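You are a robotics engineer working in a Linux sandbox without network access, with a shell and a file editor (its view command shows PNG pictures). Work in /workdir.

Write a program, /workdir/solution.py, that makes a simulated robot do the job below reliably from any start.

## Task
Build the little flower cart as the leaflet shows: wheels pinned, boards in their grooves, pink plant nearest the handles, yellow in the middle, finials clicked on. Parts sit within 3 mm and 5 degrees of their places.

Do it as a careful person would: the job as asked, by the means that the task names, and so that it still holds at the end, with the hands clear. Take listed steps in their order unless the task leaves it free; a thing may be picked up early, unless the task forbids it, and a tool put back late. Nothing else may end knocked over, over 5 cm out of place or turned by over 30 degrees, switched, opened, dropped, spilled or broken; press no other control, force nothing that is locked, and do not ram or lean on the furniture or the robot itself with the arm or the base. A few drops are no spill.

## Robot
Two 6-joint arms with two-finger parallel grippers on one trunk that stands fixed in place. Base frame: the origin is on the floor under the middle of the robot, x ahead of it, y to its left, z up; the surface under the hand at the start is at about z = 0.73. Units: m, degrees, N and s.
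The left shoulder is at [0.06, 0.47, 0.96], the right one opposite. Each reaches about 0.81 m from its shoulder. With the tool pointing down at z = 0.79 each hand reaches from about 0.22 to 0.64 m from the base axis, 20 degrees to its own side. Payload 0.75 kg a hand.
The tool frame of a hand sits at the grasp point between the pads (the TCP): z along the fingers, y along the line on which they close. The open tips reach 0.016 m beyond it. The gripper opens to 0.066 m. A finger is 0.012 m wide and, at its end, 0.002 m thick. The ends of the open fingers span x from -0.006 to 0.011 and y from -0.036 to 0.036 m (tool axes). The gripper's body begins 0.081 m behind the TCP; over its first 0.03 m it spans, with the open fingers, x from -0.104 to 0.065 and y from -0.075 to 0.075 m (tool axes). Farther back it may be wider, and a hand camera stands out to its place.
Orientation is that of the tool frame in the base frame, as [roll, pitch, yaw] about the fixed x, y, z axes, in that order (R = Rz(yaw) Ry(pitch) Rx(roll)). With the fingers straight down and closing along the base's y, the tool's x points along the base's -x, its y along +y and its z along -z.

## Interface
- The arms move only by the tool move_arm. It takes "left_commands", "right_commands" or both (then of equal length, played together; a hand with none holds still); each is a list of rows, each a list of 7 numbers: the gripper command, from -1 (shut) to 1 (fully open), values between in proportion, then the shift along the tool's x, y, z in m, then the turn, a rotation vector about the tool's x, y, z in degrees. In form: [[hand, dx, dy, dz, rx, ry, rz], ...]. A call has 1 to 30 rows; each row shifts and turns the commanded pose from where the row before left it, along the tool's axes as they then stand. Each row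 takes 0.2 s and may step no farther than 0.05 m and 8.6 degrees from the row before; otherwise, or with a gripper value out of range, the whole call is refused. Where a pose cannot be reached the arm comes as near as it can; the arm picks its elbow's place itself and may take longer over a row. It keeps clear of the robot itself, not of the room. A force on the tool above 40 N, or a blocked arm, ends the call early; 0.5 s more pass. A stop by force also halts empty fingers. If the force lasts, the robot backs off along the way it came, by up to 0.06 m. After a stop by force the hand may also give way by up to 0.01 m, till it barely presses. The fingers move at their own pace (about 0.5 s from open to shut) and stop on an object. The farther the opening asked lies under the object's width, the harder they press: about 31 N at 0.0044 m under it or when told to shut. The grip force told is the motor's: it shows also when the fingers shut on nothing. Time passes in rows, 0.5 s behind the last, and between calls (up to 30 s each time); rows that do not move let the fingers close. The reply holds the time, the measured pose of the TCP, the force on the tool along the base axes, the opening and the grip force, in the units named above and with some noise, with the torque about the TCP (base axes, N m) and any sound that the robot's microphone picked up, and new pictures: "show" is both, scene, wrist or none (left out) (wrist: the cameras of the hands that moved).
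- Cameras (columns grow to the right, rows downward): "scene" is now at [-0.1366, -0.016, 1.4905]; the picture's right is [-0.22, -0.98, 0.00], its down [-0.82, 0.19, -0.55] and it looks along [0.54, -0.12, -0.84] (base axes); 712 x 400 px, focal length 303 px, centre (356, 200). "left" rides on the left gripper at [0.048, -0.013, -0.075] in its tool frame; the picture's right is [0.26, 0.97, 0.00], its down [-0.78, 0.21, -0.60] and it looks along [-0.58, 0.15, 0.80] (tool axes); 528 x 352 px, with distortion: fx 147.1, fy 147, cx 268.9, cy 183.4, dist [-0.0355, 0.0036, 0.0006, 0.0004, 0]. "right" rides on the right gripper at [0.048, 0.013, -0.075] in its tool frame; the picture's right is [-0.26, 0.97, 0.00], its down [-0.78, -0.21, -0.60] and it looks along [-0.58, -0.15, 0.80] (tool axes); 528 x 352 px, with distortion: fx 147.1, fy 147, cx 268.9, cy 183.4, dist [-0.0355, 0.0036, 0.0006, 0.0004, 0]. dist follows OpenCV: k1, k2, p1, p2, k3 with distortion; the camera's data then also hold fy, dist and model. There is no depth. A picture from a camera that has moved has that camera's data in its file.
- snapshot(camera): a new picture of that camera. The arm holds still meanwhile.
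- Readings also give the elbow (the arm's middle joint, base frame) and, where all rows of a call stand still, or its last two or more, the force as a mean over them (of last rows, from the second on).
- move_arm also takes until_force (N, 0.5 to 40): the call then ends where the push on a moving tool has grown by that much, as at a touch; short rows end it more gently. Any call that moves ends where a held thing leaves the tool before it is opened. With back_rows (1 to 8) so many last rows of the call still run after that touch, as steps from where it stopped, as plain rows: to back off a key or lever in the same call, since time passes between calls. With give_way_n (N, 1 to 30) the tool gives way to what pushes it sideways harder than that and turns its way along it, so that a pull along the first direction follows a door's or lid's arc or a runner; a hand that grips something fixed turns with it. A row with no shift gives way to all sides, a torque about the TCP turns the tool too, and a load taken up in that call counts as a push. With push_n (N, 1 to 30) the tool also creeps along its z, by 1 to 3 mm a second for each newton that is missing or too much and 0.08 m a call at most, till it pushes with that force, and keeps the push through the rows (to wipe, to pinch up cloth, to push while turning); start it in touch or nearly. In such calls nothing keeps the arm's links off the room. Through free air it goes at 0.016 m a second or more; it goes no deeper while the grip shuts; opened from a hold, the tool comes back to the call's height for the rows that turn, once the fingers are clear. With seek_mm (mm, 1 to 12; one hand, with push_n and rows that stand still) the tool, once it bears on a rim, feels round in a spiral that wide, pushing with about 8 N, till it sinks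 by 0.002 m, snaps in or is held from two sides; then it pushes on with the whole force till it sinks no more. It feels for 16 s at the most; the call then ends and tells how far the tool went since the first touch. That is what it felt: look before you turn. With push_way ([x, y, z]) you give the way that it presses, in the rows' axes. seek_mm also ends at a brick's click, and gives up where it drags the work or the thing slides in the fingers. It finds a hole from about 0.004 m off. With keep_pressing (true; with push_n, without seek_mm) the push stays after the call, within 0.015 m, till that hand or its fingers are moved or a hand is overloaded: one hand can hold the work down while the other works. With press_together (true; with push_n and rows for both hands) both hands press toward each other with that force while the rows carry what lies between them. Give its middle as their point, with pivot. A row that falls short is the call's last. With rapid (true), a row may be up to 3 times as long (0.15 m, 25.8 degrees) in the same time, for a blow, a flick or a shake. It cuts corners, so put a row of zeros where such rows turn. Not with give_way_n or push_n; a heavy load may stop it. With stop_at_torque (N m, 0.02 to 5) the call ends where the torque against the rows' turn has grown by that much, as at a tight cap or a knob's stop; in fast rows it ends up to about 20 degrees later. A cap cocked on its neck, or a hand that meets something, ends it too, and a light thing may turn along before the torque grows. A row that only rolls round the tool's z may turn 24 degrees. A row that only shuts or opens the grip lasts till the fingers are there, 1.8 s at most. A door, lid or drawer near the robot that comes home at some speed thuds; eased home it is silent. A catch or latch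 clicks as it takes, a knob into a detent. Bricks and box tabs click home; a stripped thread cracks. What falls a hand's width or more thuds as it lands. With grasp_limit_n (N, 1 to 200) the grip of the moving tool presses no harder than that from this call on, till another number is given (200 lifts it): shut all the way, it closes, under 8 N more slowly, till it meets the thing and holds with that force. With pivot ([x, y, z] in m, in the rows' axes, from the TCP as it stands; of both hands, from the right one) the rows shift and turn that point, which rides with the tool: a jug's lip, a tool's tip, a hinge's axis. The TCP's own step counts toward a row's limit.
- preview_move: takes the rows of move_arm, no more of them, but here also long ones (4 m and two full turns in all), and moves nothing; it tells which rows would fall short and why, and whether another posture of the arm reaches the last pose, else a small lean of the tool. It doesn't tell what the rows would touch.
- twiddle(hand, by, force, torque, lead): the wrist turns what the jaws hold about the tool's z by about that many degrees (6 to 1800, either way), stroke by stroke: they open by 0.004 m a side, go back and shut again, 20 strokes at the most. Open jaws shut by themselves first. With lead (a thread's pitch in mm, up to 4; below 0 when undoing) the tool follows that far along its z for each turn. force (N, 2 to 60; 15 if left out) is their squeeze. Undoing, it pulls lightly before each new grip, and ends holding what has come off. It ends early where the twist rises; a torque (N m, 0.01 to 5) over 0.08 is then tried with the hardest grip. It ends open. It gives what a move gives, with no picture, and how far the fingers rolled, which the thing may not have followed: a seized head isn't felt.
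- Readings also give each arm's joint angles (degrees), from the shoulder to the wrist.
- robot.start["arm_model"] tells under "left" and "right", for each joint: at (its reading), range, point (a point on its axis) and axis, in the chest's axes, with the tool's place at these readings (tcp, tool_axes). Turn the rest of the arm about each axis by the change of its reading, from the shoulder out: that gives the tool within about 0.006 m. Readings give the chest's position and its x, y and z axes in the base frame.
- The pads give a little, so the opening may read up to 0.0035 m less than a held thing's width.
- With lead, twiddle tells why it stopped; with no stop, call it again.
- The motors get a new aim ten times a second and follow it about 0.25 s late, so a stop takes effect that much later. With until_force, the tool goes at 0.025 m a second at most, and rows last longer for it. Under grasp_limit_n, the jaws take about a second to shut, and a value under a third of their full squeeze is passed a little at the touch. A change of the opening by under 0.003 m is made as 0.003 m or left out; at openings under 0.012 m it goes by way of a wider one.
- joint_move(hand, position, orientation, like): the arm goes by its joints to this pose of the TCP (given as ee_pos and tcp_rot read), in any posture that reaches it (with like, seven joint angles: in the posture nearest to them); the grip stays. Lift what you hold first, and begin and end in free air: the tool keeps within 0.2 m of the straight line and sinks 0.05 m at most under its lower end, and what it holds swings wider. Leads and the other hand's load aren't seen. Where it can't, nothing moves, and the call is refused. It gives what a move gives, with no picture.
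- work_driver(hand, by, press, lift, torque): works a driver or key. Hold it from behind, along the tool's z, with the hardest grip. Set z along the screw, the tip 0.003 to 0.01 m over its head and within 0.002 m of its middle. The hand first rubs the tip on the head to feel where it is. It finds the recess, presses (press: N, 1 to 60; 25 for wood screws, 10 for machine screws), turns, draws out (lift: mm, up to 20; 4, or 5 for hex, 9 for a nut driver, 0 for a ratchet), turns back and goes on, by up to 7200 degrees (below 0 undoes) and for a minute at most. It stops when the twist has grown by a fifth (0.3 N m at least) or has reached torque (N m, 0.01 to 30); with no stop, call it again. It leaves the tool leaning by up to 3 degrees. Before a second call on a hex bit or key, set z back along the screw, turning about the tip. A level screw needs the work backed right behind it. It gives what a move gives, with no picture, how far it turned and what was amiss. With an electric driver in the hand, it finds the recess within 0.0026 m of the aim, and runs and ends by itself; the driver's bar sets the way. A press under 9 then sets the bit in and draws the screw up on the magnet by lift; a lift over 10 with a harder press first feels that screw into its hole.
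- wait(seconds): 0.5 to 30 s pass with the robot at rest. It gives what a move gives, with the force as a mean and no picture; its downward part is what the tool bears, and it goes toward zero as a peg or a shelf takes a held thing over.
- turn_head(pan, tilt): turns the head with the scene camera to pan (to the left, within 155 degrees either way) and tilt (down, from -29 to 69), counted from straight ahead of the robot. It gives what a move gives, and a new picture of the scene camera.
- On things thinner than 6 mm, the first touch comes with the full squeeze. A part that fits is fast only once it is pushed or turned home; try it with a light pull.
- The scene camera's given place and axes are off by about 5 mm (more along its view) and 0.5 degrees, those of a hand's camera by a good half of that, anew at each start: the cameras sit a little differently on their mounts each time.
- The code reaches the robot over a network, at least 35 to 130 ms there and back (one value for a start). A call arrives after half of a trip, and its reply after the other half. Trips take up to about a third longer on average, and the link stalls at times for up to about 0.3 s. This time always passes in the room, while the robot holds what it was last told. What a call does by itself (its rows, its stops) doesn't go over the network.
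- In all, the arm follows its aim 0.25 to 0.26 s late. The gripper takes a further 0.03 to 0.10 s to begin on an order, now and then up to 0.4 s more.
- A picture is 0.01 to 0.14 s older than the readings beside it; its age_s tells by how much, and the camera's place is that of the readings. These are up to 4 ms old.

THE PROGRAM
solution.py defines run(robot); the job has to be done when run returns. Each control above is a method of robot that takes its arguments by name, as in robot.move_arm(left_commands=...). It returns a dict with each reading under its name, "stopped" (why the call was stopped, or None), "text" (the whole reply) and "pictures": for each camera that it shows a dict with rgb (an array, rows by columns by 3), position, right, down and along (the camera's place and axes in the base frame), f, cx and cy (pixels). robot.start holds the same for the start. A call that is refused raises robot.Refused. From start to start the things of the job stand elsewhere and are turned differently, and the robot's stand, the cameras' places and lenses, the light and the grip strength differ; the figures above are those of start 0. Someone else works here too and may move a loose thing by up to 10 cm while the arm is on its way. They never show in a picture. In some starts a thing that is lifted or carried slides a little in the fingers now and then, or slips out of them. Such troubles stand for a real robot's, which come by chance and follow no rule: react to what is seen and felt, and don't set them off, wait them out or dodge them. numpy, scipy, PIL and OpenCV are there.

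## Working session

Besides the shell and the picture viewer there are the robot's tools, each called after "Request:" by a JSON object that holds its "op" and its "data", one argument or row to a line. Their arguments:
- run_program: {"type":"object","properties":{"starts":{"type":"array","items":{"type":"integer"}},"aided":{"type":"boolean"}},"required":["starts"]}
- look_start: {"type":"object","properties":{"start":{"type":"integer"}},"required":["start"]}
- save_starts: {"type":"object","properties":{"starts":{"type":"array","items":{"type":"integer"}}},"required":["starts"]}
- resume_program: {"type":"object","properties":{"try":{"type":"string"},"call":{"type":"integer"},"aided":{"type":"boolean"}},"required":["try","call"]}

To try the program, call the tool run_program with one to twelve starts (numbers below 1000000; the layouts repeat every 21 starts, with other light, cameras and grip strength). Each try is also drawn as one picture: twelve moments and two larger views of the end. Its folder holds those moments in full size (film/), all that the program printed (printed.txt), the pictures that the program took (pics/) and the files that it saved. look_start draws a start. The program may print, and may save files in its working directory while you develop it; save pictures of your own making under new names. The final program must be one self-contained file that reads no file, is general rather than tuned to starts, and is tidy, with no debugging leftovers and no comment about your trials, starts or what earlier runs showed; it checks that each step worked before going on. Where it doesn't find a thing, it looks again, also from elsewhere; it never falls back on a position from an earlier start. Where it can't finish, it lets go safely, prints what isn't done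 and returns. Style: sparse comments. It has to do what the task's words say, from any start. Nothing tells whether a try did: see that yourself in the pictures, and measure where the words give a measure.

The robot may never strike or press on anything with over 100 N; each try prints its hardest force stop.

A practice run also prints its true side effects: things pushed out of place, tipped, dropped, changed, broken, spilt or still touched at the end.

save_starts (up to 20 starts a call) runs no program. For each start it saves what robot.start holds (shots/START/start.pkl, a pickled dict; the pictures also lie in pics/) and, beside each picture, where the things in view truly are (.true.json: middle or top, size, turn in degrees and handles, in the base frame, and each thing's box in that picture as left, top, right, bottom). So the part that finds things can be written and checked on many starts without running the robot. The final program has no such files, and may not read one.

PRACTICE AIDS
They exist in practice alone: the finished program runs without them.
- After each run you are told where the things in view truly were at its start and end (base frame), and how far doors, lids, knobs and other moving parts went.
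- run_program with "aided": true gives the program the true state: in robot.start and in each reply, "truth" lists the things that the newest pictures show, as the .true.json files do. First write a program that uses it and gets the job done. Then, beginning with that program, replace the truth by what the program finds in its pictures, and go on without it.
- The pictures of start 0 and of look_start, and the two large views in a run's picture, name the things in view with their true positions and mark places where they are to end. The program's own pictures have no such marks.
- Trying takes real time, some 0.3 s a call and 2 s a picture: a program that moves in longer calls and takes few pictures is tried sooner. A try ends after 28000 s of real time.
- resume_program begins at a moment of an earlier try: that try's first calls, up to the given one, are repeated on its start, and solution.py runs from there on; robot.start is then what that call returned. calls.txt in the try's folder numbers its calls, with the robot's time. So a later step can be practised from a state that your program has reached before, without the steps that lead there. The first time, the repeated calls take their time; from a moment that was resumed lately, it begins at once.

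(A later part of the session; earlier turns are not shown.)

```bash
cd /workdir && wc -l dev/*.py && ls && cat dev/40_world.py dev/45_search.py
```

```text
   109 dev/10_math.py
   279 dev/20_solid.py
   195 dev/25_edges.py
    83 dev/30_shapes.py
   109 dev/40_world.py
   186 dev/45_search.py
   270 dev/50_arm.py
   305 dev/55_plan.py
   260 dev/60_eyes.py
   141 dev/65_fit.py
   371 dev/70_job.py
    41 dev/ba.py
    33 dev/base0.py
    49 dev/base1.py
    11 dev/build.py
    20 dev/dryall.py
     7 dev/ed.py
    35 dev/ident.py
    40 dev/kin.py
     9 dev/lay.py
    40 dev/lib.py
    12 dev/mont.py
   114 dev/off.py
   186 dev/old_edges.py
   228 dev/old_solid.py
    14 dev/ov.py
    15 dev/p0.py
    20 dev/plot.py
    71 dev/shapes0.py
    27 dev/sm.py
     8 dev/t1.py
    20 dev/t10.py
    14 dev/t2.py
    14 dev/t3.py
    38 dev/t4.py
     9 dev/t5.py
    18 dev/t6.py
    46 dev/t7.py
    30 dev/t8.py
    47 dev/t9.py
    31 dev/why.py
   169 dev/wrap.py
    21 dev/zoom.py
  3745 total
dev
dev_backup_029
layouts.txt
pics
runs
shots
solution.py
start0


# ---------------------------------------------------------------- what is known of the places (a Kalman filter)

def sigmas(mm, deg):
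    """Six standard deviations from one or three for the shift and one or three for the turn."""
    return np.r_[np.broadcast_to(mm, 3) * MM, np.broadcast_to(deg, 3) * DEG]


def carried(A, B):
    """How a nudge of pose A shows in a pose B that rides on it."""
    M = np.eye(6)
    M[:3, 3:] = -skew(B[:3, 3] - A[:3, 3])
    return M


def both(R):
    return np.kron(np.eye(2), R[:3, :3])


class World:
    SIZE = 6 * 40

    def __init__(self):
        self.P, self.used, self.things, self.arms = np.zeros((self.SIZE, self.SIZE)), 0, [], []
        self.snaps, self.berth = 0, 0.015

    def allot(self, sigma):
        k = slice(self.used, self.used + 6)
        self.used += 6
        self.reset(k, np.diag(sigma ** 2))
        return k

    def reset(self, k, spread):
        self.P[k], self.P[:, k] = 0, 0
        self.P[k, k] = spread

    def correct(self, J, noise, y, after):
        """Takes in that J @ state, blurred by noise, turned out as y with covariance `after`."""
        S = J @ self.P @ J.T + noise + 1e-12 * np.eye(len(y))
        K = np.linalg.solve(S, J @ self.P).T
        self.P -= K @ (S - after) @ K.T
        self.P = (self.P + self.P.T) / 2
        for node in self.arms + self.things:
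            node.amend(K @ y)

    def solids(self):
        return [t for t in self.things if t.shape and t.found()]

    def bodies(self, without=()):
        return [(t.shape, t.pose()) for t in self.solids() if t not in without] + self.links()

    def links(self, without=None):
        return [body for arm in self.arms if arm is not without for body in arm.links(arm.posture())]


class Thing:
    """Something whose pose T on its parent (or in the room) is estimated; T is None while it is not found."""

    def __init__(self, world, name, shape=None, parent=None, T=None, sigma=np.zeros(6)):
        self.world, self.name, self.shape, self.parent, self.T = world, name, shape, parent, T
        self.k, self.gain = world.allot(sigma), 1.0
        world.things.append(self)

    def pose(self):
        return self.parent.pose() @ self.T if self.parent else self.T

    def found(self):
        return self.T is not None and (not isinstance(self.parent, Thing) or self.parent.found())

    def jacobian(self):
        J, A = np.zeros((6, World.SIZE)), np.eye(4)
        if self.parent:
            A = self.parent.pose()
            J = carried(A, A @ self.T) @ self.parent.jacobian()
        J[:, self.k] += both(A)
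        return J

    def amend(self, d):
        if self.T is not None:
            self.T = nudged(self.T, d[self.k])

    def set(self, parent, T, sigma, about=None):
        self.parent, self.T = parent, T
        self.world.reset(self.k, 0)
        self.loosen(sigma, about)

    def loosen(self, sigma, about=None):
        """Adds doubt, in the parent's axes; the turns are about its own origin or another point."""
        M = np.eye(6) if about is None else carried(pose(about), self.T)
        self.world.P[self.k, self.k] += M @ np.diag(sigma ** 2) @ M.T

    def pass_to(self, parent):
        """Changes the parent, keeping the pose and what is known about it."""
        T, J = self.pose(), self.jacobian()
        if parent:
            A = parent.pose()
            T, J = inv(A) @ T, both(A).T @ (J - carried(A, T) @ parent.jacobian())
        F = np.eye(World.SIZE)
        F[self.k] = J
        self.parent, self.T, self.world.P = parent, T, F @ self.world.P @ F.T

    def rides_on(self, other):
        return self is other or self.parent is other or isinstance(self.parent, Thing) and self.parent.rides_on(other)

    def doubt(self, other):
        """Covariance of this pose as seen from another thing, in the room's axes."""
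        J = self.jacobian() - carried(other.pose(), self.pose()) @ other.jacobian()
        return J @ self.world.P @ J.T


# ---------------------------------------------------------------- reading one picture

def unlike(seen, expected):
    """From 0 to 1, how little two log colours agree."""
    d = seen - expected
    light, tint = d.mean(-1), expected.std(-1) * 1.73
    return 1 - np.exp(-0.5 * (((d * d).sum(-1) - 3 * light ** 2) / (0.06 + 0.15 * tint) ** 2 + (light / 0.3) ** 2))


def on_bench(points):
    return (abs(points[..., 0] - 0.54) < 0.34) & (abs(points[..., 1] - 0.07) < 0.58)


def resting(shape, R, height=TABLE):
    return pose((0, 0, height - (shape.hull @ R.T)[:, 2].min()), R)


def lattice(xs, ys):
    return np.stack(np.meshgrid(xs, ys), -1).reshape(-1, 2)


class Sight:
    """A picture compared with the model of the world."""

    def __init__(self, world, camera, view):
        self.world, self.camera, self.view, self.found = world, camera, view, []

    def log(self):
        pixels = lattice(*(np.arange(5, n, 10) for n in self.view.size))
        far, colour, _, _ = self.cast(pixels)
        bare = pixels[(colour == GREY) & on_bench(self.eye() + self.rays(pixels) * far[:, None])]
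        return np.log(self.view.rgb * self.balance(bare) + 25).astype(np.float32)

    def balance(self, bare):
        """A smooth gain that turns the bare table grey."""
        def terms(pixels):
            u, v = ((pixels - bare.mean(0)) / self.view.size[0] * 4).T
            return np.c_[np.ones_like(u), np.tanh(u), np.tanh(v), np.tanh(u * u)]

        if len(bare) < 60:
            return self.camera.gain
        gains, A = np.log(COLOURS[GREY] / (self.view.sample(self.view.rgb, bare) + 1)), terms(bare)
        k = np.r_[[np.median(gains, 0)], np.zeros((3, 3))]
        self.camera.gain = np.exp(k[0])
        for _ in range(4):
            w = np.exp(-((gains - A @ k) ** 2).sum(1) / 0.06)
            k = np.linalg.solve((A.T * w) @ A + np.diag([1e-3, 1, 1, 1]) * (0.02 * w.sum() + 1), (A.T * w) @ gains)
        return np.exp(terms(lattice(*map(np.arange, self.view.size))) @ k).reshape(self.view.rgb.shape)

    def eye(self):
        return self.camera.pose()[:3, 3]

    def rays(self, pixels):
        return self.view.rays(pixels) @ self.camera.pose()[:3, :3].T

    def cast(self, pixels, without=()):
        return cast(self.world.bodies(without), self.eye(), self.rays(pixels))

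    def trace(self, *things):
        solids, camera = self.world.solids(), self.camera
        J = np.concatenate([node.jacobian() for node in (camera, *things)])
        rough = [sigmas(0.12, 0.06 + 0.003 / t.shape.radius) * (3 if isinstance(t.parent, Thing) else 1) for t in things]
        noise = np.diag(np.concatenate([sigmas(0.05, 0.04), *rough]) ** 2)
        riders = [i for i, t in enumerate(solids) if camera.parent and t.rides_on(camera.parent)]
        fit = Fit(self.view, camera.pose(), self.world.bodies(), list(map(solids.index, things)), J @ self.world.P @ J.T + noise, riders)
        fit.J, fit.noise = J, noise
        return fit

    def fit(self, *things, doubting=()):
        """Fits the things' edges, corrects the world by them and returns those that were found.

        After a poor match it tries again, less sure of those in `doubting`.
        """
        fit = self.trace(*things).run()
        if doubting and fit.seen > 10 and fit.match < 0.66:
            kept = self.world.P.copy()
            for node in doubting:
                node.unsettle()
            bold = self.trace(*things).run()
            if bold.good.any() and bold.match > fit.match + 0.05 + 2 / fit.seen and bold.score > 1.15 * fit.score + 2:
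                fit = bold
            else:
                self.world.P = kept
        if fit.good.any():
            self.world.correct(fit.J, fit.noise, fit.y, fit.after)
        found = list(itertools.compress(things, fit.good))
        self.found += found
        return found

    def presence(self, thing):
        """From -1 (its place looks empty) to 1 (it looks as it should); 0 also if that cannot be seen."""
        points = put(inv(self.camera.pose()) @ thing.pose(), thing.shape.hull)
        if (points[:, 2] < 0.01).all():
            return 0.0
        uv = np.clip(self.view.project(points[points[:, 2] > 0.01]), 1, self.view.size - 2)
        pixels = lattice(*np.linspace(uv.min(0), uv.max(0), 30).T)
        _, colour, normal, which = self.cast(pixels)
        k = which == self.world.solids().index(thing)
        if not k.any():
            return 0.0
        behind = self.cast(pixels[k], [thing])[1:3]
        there, gone, seen = shade(colour[k], normal[k]), shade(*behind), self.view.sample(self.log, pixels[k])
        plain = (seen.mean(1) > np.log(60)) & (colour[k] != behind[0])
        room = (unlike(there, gone) * plain).sum() + 4 * 900 / (np.ptp(uv, axis=0).prod() + 1)
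        return ((unlike(seen, gone) - unlike(seen, there)) * plain).sum() / room


class Search:
    """Looks in a picture for what the known bodies do not explain."""

    def __init__(self, sight):
        self.view, self.log, self.eye, self.rays = sight.view, sight.log, sight.eye(), sight.rays
        size = tuple(int(n) for n in self.view.size)
        pixels = lattice(*(np.arange(0.5, n, 2) for n in size))
        far, colour, normal, _ = sight.cast(pixels)
        maps = far, on_bench(self.eye + self.rays(pixels) * far[:, None]) & (colour != BLACK), shade(colour, normal)
        self.far, self.bench, expected = (
            cv2.resize(x.reshape(size[1] // 2, size[0] // 2, -1).astype(np.float32), size, interpolation=cv2.INTER_NEAREST)
            for x in maps)
        shadows = expected - 0.35, *(np.roll(expected, by, (0, 1)) for by in ((2, 0), (-2, 0), (0, 2), (0, -2)))
        self.odd = np.min([unlike(self.log, x) for x in (expected, *shadows)], 0)

    def at_height(self, pixel, z):
        ray = self.rays(pixel)
        return self.eye + ray * (z - self.eye[2]) / min(ray[2], -0.05)

    def seeds(self, colours, radius, count):
        """Pixels at the middle of unexplained patches of these colours and about this size."""
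        self.hued = np.maximum(self.odd - np.min([unlike(self.log, shade(c, 0.6 * EZ)) for c in colours], 0), 0).astype(np.float32)
        reach = self.view.f[0] * radius / np.percentile(self.far[self.bench > 0], 30)
        near, wide = (cv2.GaussianBlur(self.hued, (0, 0), max(1.0, reach / 3) * k) for k in (1, 2.5))
        blobs, seeds = (near - (1.5 if radius < 0.03 else 0.5) * wide) * self.bench, []
        while len(seeds) < count and blobs.max() > 0.01:
            v, u = np.unravel_index(blobs.argmax(), blobs.shape)
            seeds.append(np.array([u, v], float))
            cv2.circle(blobs, (int(u), int(v)), int(reach * 0.8) + 3, 0, -1)
        return seeds

    def rate(self, parts, R, pixel, span):
        """Slides a picture of the parts, turned by R, about a pixel. Returns the best (quality, pixel, pose)."""
        shape = parts[0][0]
        T = resting(shape, R)
        centre = put(T, shape.centre)
        middle = self.at_height(pixel, centre[2])
        size = min(self.view.f[0] * shape.radius / np.linalg.norm(middle - self.eye), 150)
        stride = max(size / 16, 0.7)
        grid = lattice(*[np.arange(-22, 23) * stride] * 2)
        placed = shifted(T, middle - centre)
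        depth, colour, normal, which = cast([(s, placed @ U) for s, U in parts], self.eye, self.rays(pixel + grid))
        mask = (which >= 0).reshape(45, 45).astype(np.uint8)
        gap, band = (2 * int(px / stride + 0.7) + 1 for px in (0.8 + size / 30, 2.8 + size / 7))
        ring = cv2.dilate(mask, np.ones((band, band))) > cv2.dilate(mask, np.ones((gap, gap)))
        inner, outer = (k[::len(k) // n + 1] for k, n in ((np.flatnonzero(mask), 250), (np.flatnonzero(ring), 100)))
        if not len(inner) or not len(outer):
            return -1.0, pixel, placed
        shifts = pixel + lattice(*[np.linspace(-1, 1, 11) * (span * size + 1)] * 2)
        at, sample = shifts[:, None] + grid[inner], self.view.sample
        shown = (sample(self.far, at) > depth[inner] - 0.01) & ((at > 0) & (at < self.view.size - 1)).all(-1)
        gain = sample(self.odd, at) - unlike(sample(self.log, at), shade(colour[inner], normal[inner]))
        quality = (gain * shown).sum(1) / np.maximum(shown.sum(1), 0.6 * len(inner))
        around = shifts[:, None] + grid[outer]
        quality -= (0.3 * sample(self.odd, around) + 0.4 * sample(self.hued, around)).mean(1) * ring.sum() / mask.sum()
        best = quality.argmax()
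        return quality[best], shifts[best], shifted(T, self.at_height(shifts[best], centre[2]) - centre)

    def find(self, parts, rests, near=None):
        """Likely poses of the parts on the table, as (quality, pose), the best first.

        `rests` holds (orientation, period of its heading in degrees); the first part carries the others.
        """
        found, radius = [], parts[0][0].radius
        colours = {int(c) for shape, _ in parts for c in shape.colour} - {DARK, WHITE} or {WHITE}
        for seed in self.seeds(colours, radius, 6 if radius > 0.1 else 10):
            if near is not None and np.linalg.norm(self.at_height(seed, near[2]) - near) > 0.04 + radius:
                continue
            turns = [rz(yaw) @ R for R, period in rests for yaw in range(0, period, 15)]
            quality, pixel, T = max((self.rate(parts, R, seed, 0.5) for R in turns), key=lambda r: r[0])
            for step in (8, 4) if quality > -0.1 else ():
                quality, pixel, T = max((self.rate(parts, rz(yaw) @ T[:3, :3], pixel, step / 50)
                                         for yaw in (0, -step, step)), key=lambda r: r[0])
            if quality > 0 and on_bench(T[:3, 3]):
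                found.append((quality, T))
        return sorted(found, key=lambda r: -r[0])
```

```bash
cd /workdir && cat dev/60_eyes.py
```

```text
# ---------------------------------------------------------------- finding and watching the parts

ON_TABLE = sigmas((10, 10, 0.1), (0.05, 0.05, 5))
RACKED = {'wheel rack': [(name, (x, y, z), R) for y in (-30, 30) for name, x, z, R in
                         (('wheel', -45, 52, rx(90)), ('pole', 65, 6, UPRIGHT), ('linch pin', 15, 27, UPRIGHT))],
          'board rack': [(name, (0, y, 25), UPRIGHT) for name, y in (('side board', -50), ('side board', 0), ('tail board', 50))]}


class Part(Thing):
    def __init__(self, world, name):
        self.kind, self.inspected, self.last_seen = KINDS[name], False, None
        super().__init__(world, name, self.kind.shape)

    def middle(self):
        return put(self.pose(), self.shape.centre)

    def held(self):
        return isinstance(self.parent, Arm)

    def lose(self):
        self.last_seen = self.middle() if self.found() else self.last_seen
        self.parent, self.T, self.inspected = None, None, False

    def unsettle(self):
        if self.held():
            self.loosen(sigmas((3, 0.2, 3), (1, 9, 1)), PAD)
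        else:
            self.loosen(sigmas(1.5, 2.5) if self.parent else ON_TABLE / 2.5)

    def level(self):
        """Takes it as standing flat on the table again."""
        d = np.r_[0, 0, TABLE - self.T[2, 3], cross(self.T[:3, 2], EZ)]
        self.set(None, nudged(self.T, d), ON_TABLE / 10)


class Eyes:
    def __init__(self, robot):
        self.robot, self.world = robot, World()
        world = self.world
        self.arms = [Arm(world, robot, side) for side in ('left', 'right')]
        self.head = Thing(world, 'scene')
        Thing(world, 'plinth', PLINTH, T=pose((0, 0, TABLE)))
        self.leaflet = Thing(world, 'leaflet', LEAFLET, T=pose((0.76, 0.1, TABLE)))
        self.racks = [Part(world, name) for name in RACKED]
        self.parts = [Part(world, name) for name in ('canopy', 'chassis', *(c + ' plant' for c in PLANTS), 'finial', 'finial')]
        (self.canopy, self.cart), self.surveyed = self.parts[:2], False
        for rack in self.racks:
            for name, place, R in RACKED[rack.name]:
                self.parts.append(Part(world, name))
                self.parts[-1].set(rack, pose(np.multiply(place, MM), R), sigmas((0.7, 0.7, 0.3), 1))

    def other(self, arm):
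        return self.arms[arm is self.arms[0]]

    def loose(self):
        return [p for p in self.racks + self.parts if p.parent is None]

    def group(self, part):
        """A part with the larger things that ride on it."""
        return [part] + [p for p in self.parts if p is not part and p.rides_on(part) and p.shape.radius > 0.03]

    def route(self, arm, posture, more=(), effort=1500):
        return None if posture is None else Room(arm, more=more).route(posture, arm.beads(), effort)

    def go(self, arm, posture, more=()):
        way = self.route(arm, posture, more)
        if way is None:
            raise Trouble(f'no free way for the {arm.side} arm')
        arm.follow(way)

    def park(self, arm, more=()):
        posture = arm.reach(pose(arm.shoulder * (1, 1.17, 1) + (0.24, 0, 0.09), ry(180)))
        if abs(posture - arm.posture()).max() > 5:
            self.go(arm, posture, more)
        arm.open_wide()

    def park_both(self, more=()):
        for arm in sorted(self.arms, key=lambda arm: arm.load is not None):
            self.park(arm, more)

    def sight(self, arm=None):
        camera = arm.camera if arm else self.head
        if arm:
            arm.call('wait', seconds=0.5)
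        view = View(self.robot.snapshot(camera=camera.name)['pictures'][camera.name])
        if camera.T is None:
            camera.set(None, view.told, sigmas(5, 0.5))
        return Sight(self.world, camera, view)

    def look(self, arm, *parts):
        """A picture from a hand. The fingers and the larger things in it set the camera's place right."""
        sight = self.sight(arm)
        if not arm.load:
            sight.fit(*arm.fingers)
        marks = [p for p in self.racks + self.parts if p.found() and p.shape.radius > 0.03 and not any(map(p.rides_on, self.arms))]
        marks = marks and list(itertools.compress(marks, sight.trace(*marks).edges.seen > 6))
        if marks:
            sight.fit(*marks, doubting=[arm, *marks])
        for part in parts:
            if part not in sight.found:
                sight.fit(part, doubting=[part])
        return sight

    def find(self, part, sight, near=None):
        """Searches a picture for a part on the table."""
        riders = [(p.shape, p.T) for p in self.parts if p.parent is part]
        part.lose()
        found = Search(sight).find([(part.shape, pose())] + riders, part.kind.rests, near)
        for quality, T in found[:2]:
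            trials = []
            for U in (T, T @ pose(R=rz(180)))[:1 + (part is self.cart or part in self.racks)]:
                part.set(None, U, ON_TABLE)
                trials.append((sight.trace(part).run(1000).score + 5 * (U is T), U))
            part.set(None, max(trials, key=lambda trial: trial[0])[1], ON_TABLE)
            if part.shape.radius < 0.05:
                part.loosen(sigmas(0, (0, 0, 15)))
            fits, close = sight.fit(part), sight.camera is not self.head
            if (fits or not close) and sight.presence(part) + quality > (0.25 if close or not fits else 0.14):
                part.inspected = close
                return True
        part.T = None
        return False

    def glance(self):
        """Checks from the head that the loose things are where they were, and searches for the others."""
        sight = self.sight()
        for part in self.loose():
            if part.found():
                presence, fit = sight.presence(part), sight.trace(*self.group(part)).run(300)
                if presence < -0.1 or fit.seen > 40 and fit.match < 0.45 and presence < 0.4:
                    part.lose()
        for part in self.loose():
            if not part.found():
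                self.find(part, sight)
        return sight

    def overview(self):
        self.park_both()
        return self.glance()

    def views(self, arm, target, near, far, room, cost):
        """Postures with a free view of a point: the best for each of eight sides."""
        tools, ways, distance = viewpoints(arm, target, near, far)
        cost = cost(ways) + arm.strain(tools) * 0.4 + distance / 0.03
        k = np.flatnonzero(cost < np.inf)
        if not len(k):
            return []
        points = np.einsum('nij,mj->nmi', tools[k, :3], np.c_[OUTPOSTS, np.ones(len(OUTPOSTS))]).reshape(-1, 3)
        gap = np.minimum(gaps(room.bodies, points, 0), points[:, 2] - TABLE).reshape(len(k), -1).min(1)
        k = k[gap > 0.022]
        sides, balls, found = np.arctan2(ways[k, 1], ways[k, 0]) // (np.pi / 4), hand_beads(WIDEST), []
        for side in np.unique(sides):
            for i in sorted(k[sides == side], key=cost.take)[:25]:
                free = cast(room.bodies, target - ways[i] * distance[i], ways[i:i + 1])[0][0] > distance[i] - 0.03
                if free and room.clearance([arm.postures(tools[i])], balls) > 0.015:
                    found.append((cost[i], arm.postures(tools[i])))
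                    break
        return sorted(found, key=lambda view: view[0])

    def peer(self, point, arms=None, near=0.14, side=np.zeros(3)):
        """A look at a point from above, or rather from one side, with the hand that gets there best; None if none does."""
        views = [(cost, i, posture) for i, arm in enumerate(self.arms) if arm in (arms or self.arms) and not arm.load
                 for cost, posture in self.views(arm, point, near, 0.3, Room(arm, alone=True), lambda ways: 6 * ways @ (EZ + side))]
        for _, i, posture in sorted(views, key=lambda view: view[0])[:3]:
            self.park(self.arms[1 - i])
            way = self.route(self.arms[i], posture)
            if way:
                self.arms[i].follow(way)
                self.arms[i].open_wide()
                return self.look(self.arms[i])
        return None

    def foresee(self, arm, posture, things, measure):
        """What a measure of doubt would come to after a picture of the things from this posture."""
        world, kept = self.world, (arm.q, arm.drift, self.world.P.copy(), None)
        arm.stands_at(chain(arm.shoulder, posture - arm.offsets)[2])
        for thing in things:
            fit = Sight(world, arm.camera, arm.view).trace(thing)
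            world.correct(fit.J, fit.noise, fit.y, fit.foreseen())
        doubt = measure()
        arm.q, arm.drift, world.P, arm.known = kept
        return doubt

    def survey(self):
        self.park_both([(Shape([box(UNKNOWN, (200, 900), (-600, 600), (730, 900))]), pose())])
        self.robot.turn_head(pan=0, tilt=42)
        self.leaflet.T = None
        sight = self.overview()
        found = Search(sight).find([(Shape([box(WHITE, (0, 3), (-210, 210), (0, 60))]), pose()), (LEAFLET, pose())], [(UPRIGHT, 1)])
        found = [T for _, T in found if T[0, 3] > 0.68] + [pose((0.75, 0.1, TABLE))]
        self.leaflet.set(None, found[0], sigmas((15, 25, 0.1), (0.05, 2, 2)))
        sight.fit(self.leaflet)
        for arm, rack in zip(self.arms, self.racks[::-1]):
            for thing, near in ((self.cart, 0.24), (rack, 0.2), (rack, 0.14)):
                sight = thing.found() and self.peer(thing.middle(), [arm], near)
                for part in self.racks + self.parts if sight else ():
                    if part.found() and not part.inspected and (part in sight.found or part.parent in sight.found):
                        part.inspected = sight.presence(part) > 0.3
        self.surveyed = True

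    def sits(self, part, holder, T, least=0.05):
        """Whether close looks show a part at T on a rack or on the cart."""
        part.set(holder, T, sigmas(1, 1.5))
        evidence = 0
        for side in (0 * EX, 0.7 * EY, -0.7 * EY):
            sight = self.peer(part.middle(), side=side)
            if sight:
                if part not in sight.found and part.shape.radius > 0.03:
                    sight.fit(part, doubting=[part])
                evidence += sight.presence(part)
            if abs(evidence) > 0.3:
                break
        part.inspected = evidence > least
        if not part.inspected:
            part.parent = part.T = None
        return part.inspected

    def lies(self, part):
        """Whether a close look shows a part on the table about where it is taken to be."""
        place = part.middle()
        sight = self.peer(place, near=0.13 + part.shape.radius * 0.6)
        part.inspected = bool(sight) and (part in sight.found and sight.presence(part) > 0.3 or self.find(part, sight, place))
        return part.inspected

    def racked(self, part):
        """Whether a missing part is in one of the free places of its rack."""
        for rack in self.racks:
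            for name, place, R in RACKED[rack.name]:
                T = pose(np.multiply(place, MM), R)
                if name == part.name and not any(p.parent is rack and np.linalg.norm(p.T[:3, 3] - T[:3, 3]) < 0.015 for p in self.parts):
                    self.inspect(rack)
                    if self.sits(part, rack, T):
                        return True
        return False

    def inspect(self, part):
        """Makes sure of a part from close by; searches for it if it is not there."""
        if part.parent and not part.held():
            self.inspect(part.parent)
        if part.found() and (part.inspected or (self.sits(part, part.parent, part.T) if part.parent else self.lies(part))):
            return
        hint = part.last_seen
        for attempt in range(2):
            self.overview()
            if part.found() and self.lies(part):
                return
            part.lose()
            if not attempt and hint is not None and self.racked(part):
                return
        places = lattice((0.3, 0.48, 0.66), (-0.2, -0.4, 0, 0.2, 0.4, 0.56))
        if hint is not None:
            places = [hint[:2], *sorted(places, key=lambda place: np.linalg.norm(place - hint[:2]))]
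        for place, side in zip(places, itertools.cycle((0 * EX, -0.3 * EX, 0.3 * EY, -0.3 * EY))):
            sight = self.peer(np.r_[place, TABLE + 0.01], near=0.2, side=side)
            if sight and self.find(part, sight):
                return
        if not self.racked(part):
            raise Missing(f'the {part.name} is not to be seen')
```

```bash
cd /workdir && cat dev/70_job.py
```

```text
# ---------------------------------------------------------------- the job

class Job(Eyes):
    def __init__(self, robot):
        super().__init__(robot)
        self.slots, self.station, self.checked, self.tugged = leaflet_steps(), None, False, False

    def source(self, part):
        if part.held():
            return InHand(part.parent)
        out = EZ * 0.02
        if part.parent in self.racks:
            out[2] += part.parent.shape.high[2] + TABLE - put(part.pose(), part.shape.hull)[:, 2].min()
        elif part.parent:
            slot = min((s for s in self.slots if s.name == part.name), key=lambda s: np.linalg.norm(self.slot_site(part, s).T - part.pose(), axis=0)[3])
            out = self.slot_site(part, slot).out
        return Site(part, part.pose(), out, True)

    def zone(self, T):
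        """The room that the cart and the work on it take up."""
        return Shape([box(UNKNOWN, (-168, 128), (-62, 62), (0, 100)), box(UNKNOWN, (-10, 90), (-130, 130), (0, 100))]), T

    def spots(self, part, keep_free, count):
        """Bare places on the table that are easy to reach, with their costs."""
        points = np.c_[lattice(np.arange(24, 58, 2), np.arange(-40, 50, 2)) / 100, np.full(17 * 45, TABLE + 0.01)]
        bodies = Room(self.arms[0], [part], keep_free, True).bodies
        room = np.min([shape.distance(put(inv(T), points)) for shape, T in bodies], 0) - part.shape.radius
        cost = np.min([(np.linalg.norm(points[:, :2] - best, axis=1) / 0.12) ** 2 for best in ((0.33, 0.25), (0.33, -0.25), (0.22, 0))], 0)
        cost += (np.minimum(room - 0.04, 0) / 0.02) ** 2
        cost[room < 0.005] = np.inf
        spots = []
        while len(spots) < count and cost.min() < np.inf:
            spots.append((cost.min(), points[cost.argmin()] * (1, 1, 0)))
            cost[np.linalg.norm(points - points[cost.argmin()], axis=1) < 0.07] = np.inf
        return spots

    def resting_sites(self, part, keep_free, count):
        rests = part.kind.rests[part.name == 'wheel':1 + (part.name in ('wheel', 'finial'))]
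        return [(cost, Site(part, T, EZ * 0.025), Site(part, T, EZ * 0.02, True))
                for cost, spot in self.spots(part, keep_free, count) for R, period in rests for yaw in range(0, period, 20)
                for T in [shifted(resting(part.shape, rz(yaw) @ R), spot)]]

    def slot_site(self, part, slot):
        cart = self.cart.pose()
        return Site(part, cart @ slot.T, cart[:3, :3] @ slot.out * (slot.depth + slot.clear), slot=slot)

    def grip(self, move):
        """Closes the fingers on a part; returns the pose of the tool that was aimed at."""
        arm, part, grasp = move.arm, move.part, move.grasp
        part.T = part.T @ move.turns[0]

        def aim(back):
            return part.pose() @ grasp.T @ pose((0, 0, -back))

        self.park(self.other(arm))
        arm.jaws(grasp.opening)
        self.go(arm, arm.reach(aim(grasp.back)))
        for back in (grasp.back - 0.02, 0):
            (part.parent or part).loosen(ON_TABLE / 8)
            sight = self.look(arm, part)
            if not any(t.rides_on(part.parent or part) for t in sight.found) or sight.presence(part) < -0.1:
                part.inspected = (part.parent or part).inspected = False
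                raise Trouble(f'the {part.name} is not where it was')
            arm.glide(aim(back))
        arm.grasp = grasp
        arm.jaws(0)
        if not -0.0045 < arm.gap - grasp.width < 0.003 + abs(grasp.skew) * 0.0003:
            self.let_go(arm)
            part.inspected = False
            raise Trouble(f'missed the {part.name}')
        return aim(0)

    def take(self, move):
        arm, part, holder, aim = move.arm, move.part, move.part.parent, self.grip(move)
        d = offset(pose(PAD), inv(arm.pose()) @ aim @ pose(PAD)) * (1, 0, 1, 0, 1, 0)
        part.set(arm, nudged(pose(PAD), d) @ pose(-PAD) @ inv(move.grasp.held), sigmas((1, 0.3, 0.8), (1.5, 3, 1.5)), PAD)
        arm.load = part
        arm.servo.weigh(0.2 + 10 * part.shape.radius)
        for slot in self.slots:
            slot.part = None if slot.part is part else slot.part
        if holder:
            holder.loosen(ON_TABLE / 5)
        arm.glide(shifted(arm.pose(), move.source.out), 0.008, holder is None)

    def let_go(self, arm):
        arm.load = None
        arm.servo.weigh(0.02)
        arm.jaws(arm.grasp.opening)
        arm.glide(arm.pose() @ pose((0, 0, -arm.grasp.back)))

    def set_down(self, arm, goal):
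        part = arm.load
        self.look(arm, part)
        for height in (0.007, 0.004, 0.0015, -0.001):
            tool = shifted(goal, EZ * height) @ inv(part.T)
            arm.glide(tool, 0.008, height > 0.005)
            if arm.miss(tool, PAD)[2] < -0.002:
                break
        part.set(None, shifted(goal, (part.pose() - goal)[:3, 3] * (1, 1, 0)), ON_TABLE / 3)
        self.let_go(arm)
        self.look(arm, part)

    def carry(self, move):
        if move.arm.load is None:
            self.take(move)
        goal = move.target.T @ move.turns[1]
        self.go(move.arm, move.arm.reach(shifted(goal, move.target.out) @ inv(move.part.T)))
        return goal

    def best(self, routes):
        moves = cheapest(self.arms, routes)
        if moves is None:
            raise Trouble(f'no hand can get at the {routes[0][1][0][0].part.name}' if routes else 'the table is full')
        return moves[0]

    def set_aside(self, part, keep_free):
        self.inspect(part)
        source = self.source(part)
        move = self.best([(cost, [(source, site)]) for cost, site, _ in self.resting_sites(part, keep_free, 10)])
        self.set_down(move.arm, self.carry(move))

    def cart_ways(self, station):
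        """Ways for the chassis to the station, turning either way round, early, late or all along."""
        T = self.cart.pose()
        d, turning = offset(T, station)[:3], wrap(heading(station[:3, 0]) - heading(T[:3, 0]))
        for by, early in itertools.product((turning, turning - 360 * np.sign(turning)), (1, 0.3, 3)):
            if abs(by) < 215:
                steps = np.linspace(0, 1, 3 + int(abs(by) / 7 + np.linalg.norm(d) * 40))
                yield abs(by) * DEG + (early != 1) / 4, [pose(T[:3, 3] + d * k ** early, rz(by * k) @ T[:3, :3]) for k in steps]

    def choose_station(self):
        """The way, past the racks and the canopy, to where both hands can work on the cart."""
        fixed = [(t.shape, t.pose()) for t in self.world.solids()
                 if t.shape.radius > 0.09 and t.parent is None and t is not self.cart]
        outline, zone, best = skin(CHASSIS, 0.03, 0)[:, :3], skin(self.zone(None)[0], 0.03, 0)[:, :3], (np.inf, None)
        for x, y, yaw in itertools.product((0.35, 0.365, 0.38), (0, -0.01, 0.01, -0.02, 0.02, -0.04), (-90, -80, -100, -70, -110)):
            T = pose((x, y, TABLE), rz(yaw))
            for cost, way in self.cart_ways(T):
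                cost += ((x - 0.35) / 0.02) ** 2 + (y / 0.025) ** 2 + ((yaw + 90) / 12) ** 2
                if cost < best[0]:
                    points = np.concatenate([put(U, outline) for U in way[1:]] + [put(T, zone)])
                    cost += (max(0.012 - gaps(fixed, points, 0).min(), 0) / 0.004) ** 2
                    best = min(best, (cost, way), key=lambda option: option[0])
        return best[1]

    def bring_cart(self):
        """Sets aside what stands in the way and shifts the chassis, just above the table, to where it is built."""
        self.inspect(self.cart)
        way = self.choose_station()
        keep_free = [(CHASSIS, T) for T in way] + [self.zone(way[-1])]
        for part in self.loose():
            if part.found() and part.shape.radius < 0.09 and gaps(keep_free, part.middle()[None], part.shape.radius)[0] < 0.005:
                self.set_aside(part, keep_free)
        turning = sum(abs(offset(A, B)[5]) for A, B in zip(way, way[1:]))
        for leg in np.array_split(np.array(way[1:]), 1 + int(turning / DEG / 105)):
            lift = EZ * 0.005
            move = self.best([(0, [(Site(self.cart, self.cart.pose(), lift, True), Site(self.cart, leg[-1], lift))])])
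            self.take(move)
            for T in leg:
                move.arm.glide(shifted(T, lift) @ inv(self.cart.T), 0.02)
            self.set_down(move.arm, leg[-1])
        self.station = way[-1]

    def routes(self, parts, slot):
        """The ways to the slot: straight there, or with a new hold after a stop on the table or in the other pin hole."""
        routes, holes = [], [s for s in self.slots if s is not slot and s.name == slot.name == 'linch pin' and not s.filled()]
        for part in parts:
            source, target = self.source(part), self.slot_site(part, slot)
            routes.append((0, [(source, target)]))
            if part.shape.radius < 0.08 and part.name != 'tail board':
                stops = self.resting_sites(part, [self.zone(self.cart.pose())], 8)
                routes += [(4 + cost, [(source, down), (up, target)]) for cost, down, up in stops]
                for hole in (self.slot_site(part, s) for s in holes):
                    routes.append((8, [(source, hole), (hole, target)]))
                    routes += [(12 + cost, [(source, down), (up, hole), (hole, target)]) for cost, down, up in stops]
        return routes

    def drag(self, part, goal):
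        return [(0, [(Site(part, part.pose(), DRAGGED, True), Site(part, goal, DRAGGED, True))])]

    def tug(self, part, goal):
        by, move = offset(part.pose(), goal)[:3], self.best(self.drag(part, goal))
        self.grip(move)
        self.tugged |= part in self.racks
        move.arm.glide(shifted(move.arm.pose(), by + DRAGGED), 0.008, False)
        part.set(None, shifted(part.T, by), ON_TABLE / 2)
        self.let_go(move.arm)
        self.look(move.arm, part)

    def tugs(self, part, lengths):
        """The places that a large thing can be dragged to."""
        around, outline = Room(self.arms[0], [part], alone=True).bodies, skin(part.shape, 0.01, 0)[:, :3]
        for R in ROUND[::3]:
            for length in lengths:
                goal = shifted(part.T, R[:, 0] * length)
                if gaps(around, put(goal, outline), 0).min() < 0.004:
                    break
                yield goal

    def clear_way(self, part):
        """Helps the hands get at a part: sets aside a small thing, drags the wheel rack off it or the canopy nearer."""
        def cost(other=part, T=part.T):
            kept, other.T = other.T, T
            source = self.source(part)
            moves = cheapest(self.arms, [(0, [(source, source)])], 12)
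            other.T = kept
            return moves[0].cost if moves else 99

        options, rack = [(cost() - 4.5, None)], self.racks[0]
        if options[0][0] < 1:
            return
        keep_free = [self.zone(self.cart.pose()), (Shape([Ball(UNKNOWN, (0, 0, 0), 120)]), pose(part.middle()))]
        for other in self.parts + [rack]:
            if not other.found() or np.linalg.norm(other.middle() - part.middle()) > 0.16:
                continue
            if other is not part and other.shape.radius < 0.08 and other.parent in (None, rack):
                options.append((cost(other, None), functools.partial(self.set_aside, other, keep_free)))
            elif other is rack and not self.tugged or other is self.canopy and other.parent is None:
                options += [(cost(other, goal) + 1, functools.partial(self.tug, other, goal))
                            for goal in self.tugs(other, (0.028,) if other is rack else (0.02, 0.04, 0.06, 0.08))
                            if cheapest(self.arms, self.drag(other, goal))]
        action = min(options, key=lambda option: option[0])[1]
        if action:
            action()

    def fill(self, slot):
        self.glance()
        self.inspect(self.cart)
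        slot.part = None
        for _ in range(4):
            fixed = [s.part for s in self.slots if s.filled() and (s is not self.slots[3] or slot is not self.slots[2])]
            parts = [p for p in self.parts if p.name == slot.name and p not in fixed]
            parts = [p for p in parts if p.held()] or [p for p in parts if p.rides_on(self.cart)] or parts
            for part in parts:
                self.inspect(part)
            if len(parts) == 1 and not parts[0].held():
                self.clear_way(parts[0])
            move = self.best(self.routes(parts, slot))
            goal = self.carry(move)
            if move.target.slot:
                return Fitting(self, move.arm, move.target.slot, move.turns[1]).run()
            self.set_down(move.arm, goal)
        raise Trouble(f'no good hold on the {slot.name}')

    def straddle(self, arm, finial):
        """Sets the slightly parted fingertips on a finial, with the bulk of the hand turned away from the other one."""
        def tool(R, height):
            return pose(finial.pose()[:3, 3] + EZ * (0.0095 + height), R) @ pose(-PAD)

        outward = unit(finial.pose()[:2, 3] - self.canopy.pose()[:2, 3])
        R = min((R @ ry(180) for R in ROUND), key=lambda R: arm.strain(tool(R, 0.03)) + 3 * max(R[:2, 0] @ outward, 0))
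        arm.jaws(0.013)
        self.go(arm, arm.reach(tool(R, 0.03)))
        for height in (0.01, 0.002):
            self.cart.loosen(ON_TABLE / 10)
            sight = self.look(arm, finial)
            if self.canopy not in sight.found or finial not in sight.found and sight.presence(finial) < 0:
                raise Trouble('a finial is not where it was')
            arm.glide(tool(R, height))
        return arm.reach(tool(R, 0))

    def click_finials(self):
        """Presses the finials till they snap. The rear one is held down meanwhile, or the cart would tip."""
        slots = self.slots[-2:]
        arms = sorted(self.arms, key=lambda arm: np.linalg.norm(slots[0].part.middle() - arm.shoulder))
        postures = [self.straddle(arm, slot.part) for arm, slot in zip(arms, slots)]
        for arm, posture, slot in zip(arms, postures, slots):
            snaps = self.world.snaps
            for newtons in range(3, 30, 3):
                if slot is slots[1] and 0.7 * newtons > holding:
                    holding += 3
                    arms[0].press(postures[0], holding)
                arm.press(posture, newtons)
                arm.call('wait', seconds=0.5)
                slot.fast |= self.world.snaps > snaps
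                if slot.fast:
                    break
            if slot is slots[0]:
                holding = newtons
        for arm, posture in zip(arms[::-1], postures[::-1]):
            with contextlib.suppress(Halted):
                arm.press(posture, 0)
            with contextlib.suppress(Halted):
                arm.jaws(0.03)
            arm.glide(shifted(arm.tool(posture), EZ * 0.03), free=False)
        if not all(slot.fast for slot in slots):
            raise Trouble('a finial has not clicked')

    def check(self):
        """Looks at the finished cart from both sides; a part that is plainly missing is fitted anew.

        The plants are in the shade by now, and were seen in place before.
        """
        evidence = np.zeros(len(self.slots))
        for side in self.cart.pose()[:3, 1] * [[1], [-1]]:
            sight = self.peer(put(self.cart.pose(), (0.02, 0, 0.08)), near=0.2, side=1.2 * side)
            if not sight or not any(part.rides_on(self.cart) for part in sight.found):
                self.cart.inspected = False
                raise Trouble('the cart is not where it was')
            evidence += [sight.presence(slot.part) for slot in self.slots]
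        for slot in itertools.compress(self.slots, evidence < -0.2):
            if 'plant' not in slot.name and not self.sits(slot.part, slot.part.parent, slot.part.T, -0.3):
                raise Trouble(f'a {slot.name} has come off')
        self.park_both()
        self.checked = True

    def astray(self):
        """Whether the cart has to be brought to its station, and can still be held by its tray."""
        if self.station is None or not self.cart.found():
            return True
        off = offset(self.station, self.cart.pose())
        return (np.linalg.norm(off[:2]) > 0.03 or abs(off[5]) > 15 * DEG) and not self.slots[7].filled()

    def undone(self):
        """What is left to do, in order, as (words, action)."""
        if not self.surveyed:
            yield 'finding the parts', self.survey
        if self.astray():
            yield 'bringing the chassis within reach', self.bring_cart
        for slot in self.slots:
            if not slot.filled():
                yield f'fitting a {slot.name}', functools.partial(self.fill, slot)
        if not all(slot.fast for slot in self.slots[-2:]):
            yield 'clicking the finials on', self.click_finials
        if not self.checked:
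            yield 'the last check', self.check

    def recover(self):
        """Takes the hands away from the work and finds out how things stand."""
        for arm in self.arms:
            arm.call('wait', seconds=1)
            with contextlib.suppress(Trouble):
                if arm.load:
                    arm.check_hold()
            if arm.pose()[2, 3] < TABLE + 0.27 and Room(arm).clearance([arm.posture()], arm.beads()) < 0.004:
                with contextlib.suppress(Trouble):
                    arm.glide(shifted(arm.pose(), EZ * 0.03) if arm.load else arm.pose() @ pose((0, 0, -0.03)), free=False)
        self.overview()

    def build(self):
        failures, troubled = collections.Counter(), False
        while max(failures.values(), default=0) < 12:
            words, action = next(self.undone(), ('', None))
            if action is None:
                return
            try:
                (self.recover if troubled and self.surveyed else action)()
                troubled = False
            except (Trouble, ArithmeticError, ValueError) as trouble:
                print(f'Trouble with {words}: {trouble}')
                failures[words], troubled = failures[words] + (4 if isinstance(trouble, Missing) else 1), True

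    def give_up(self):
        """Sets down what the hands hold and takes them away."""
        for arm in self.arms:
            with contextlib.suppress(Trouble):
                if arm.load:
                    self.set_aside(arm.load, [])
            with contextlib.suppress(Trouble):
                self.park(arm)


def run(robot):
    job = Job(robot)
    job.build()
    left = [words for words, _ in job.undone()]
    if left:
        job.give_up()
    print('Not done: ' + ', '.join(left) if left else 'The flower cart is built.')
```

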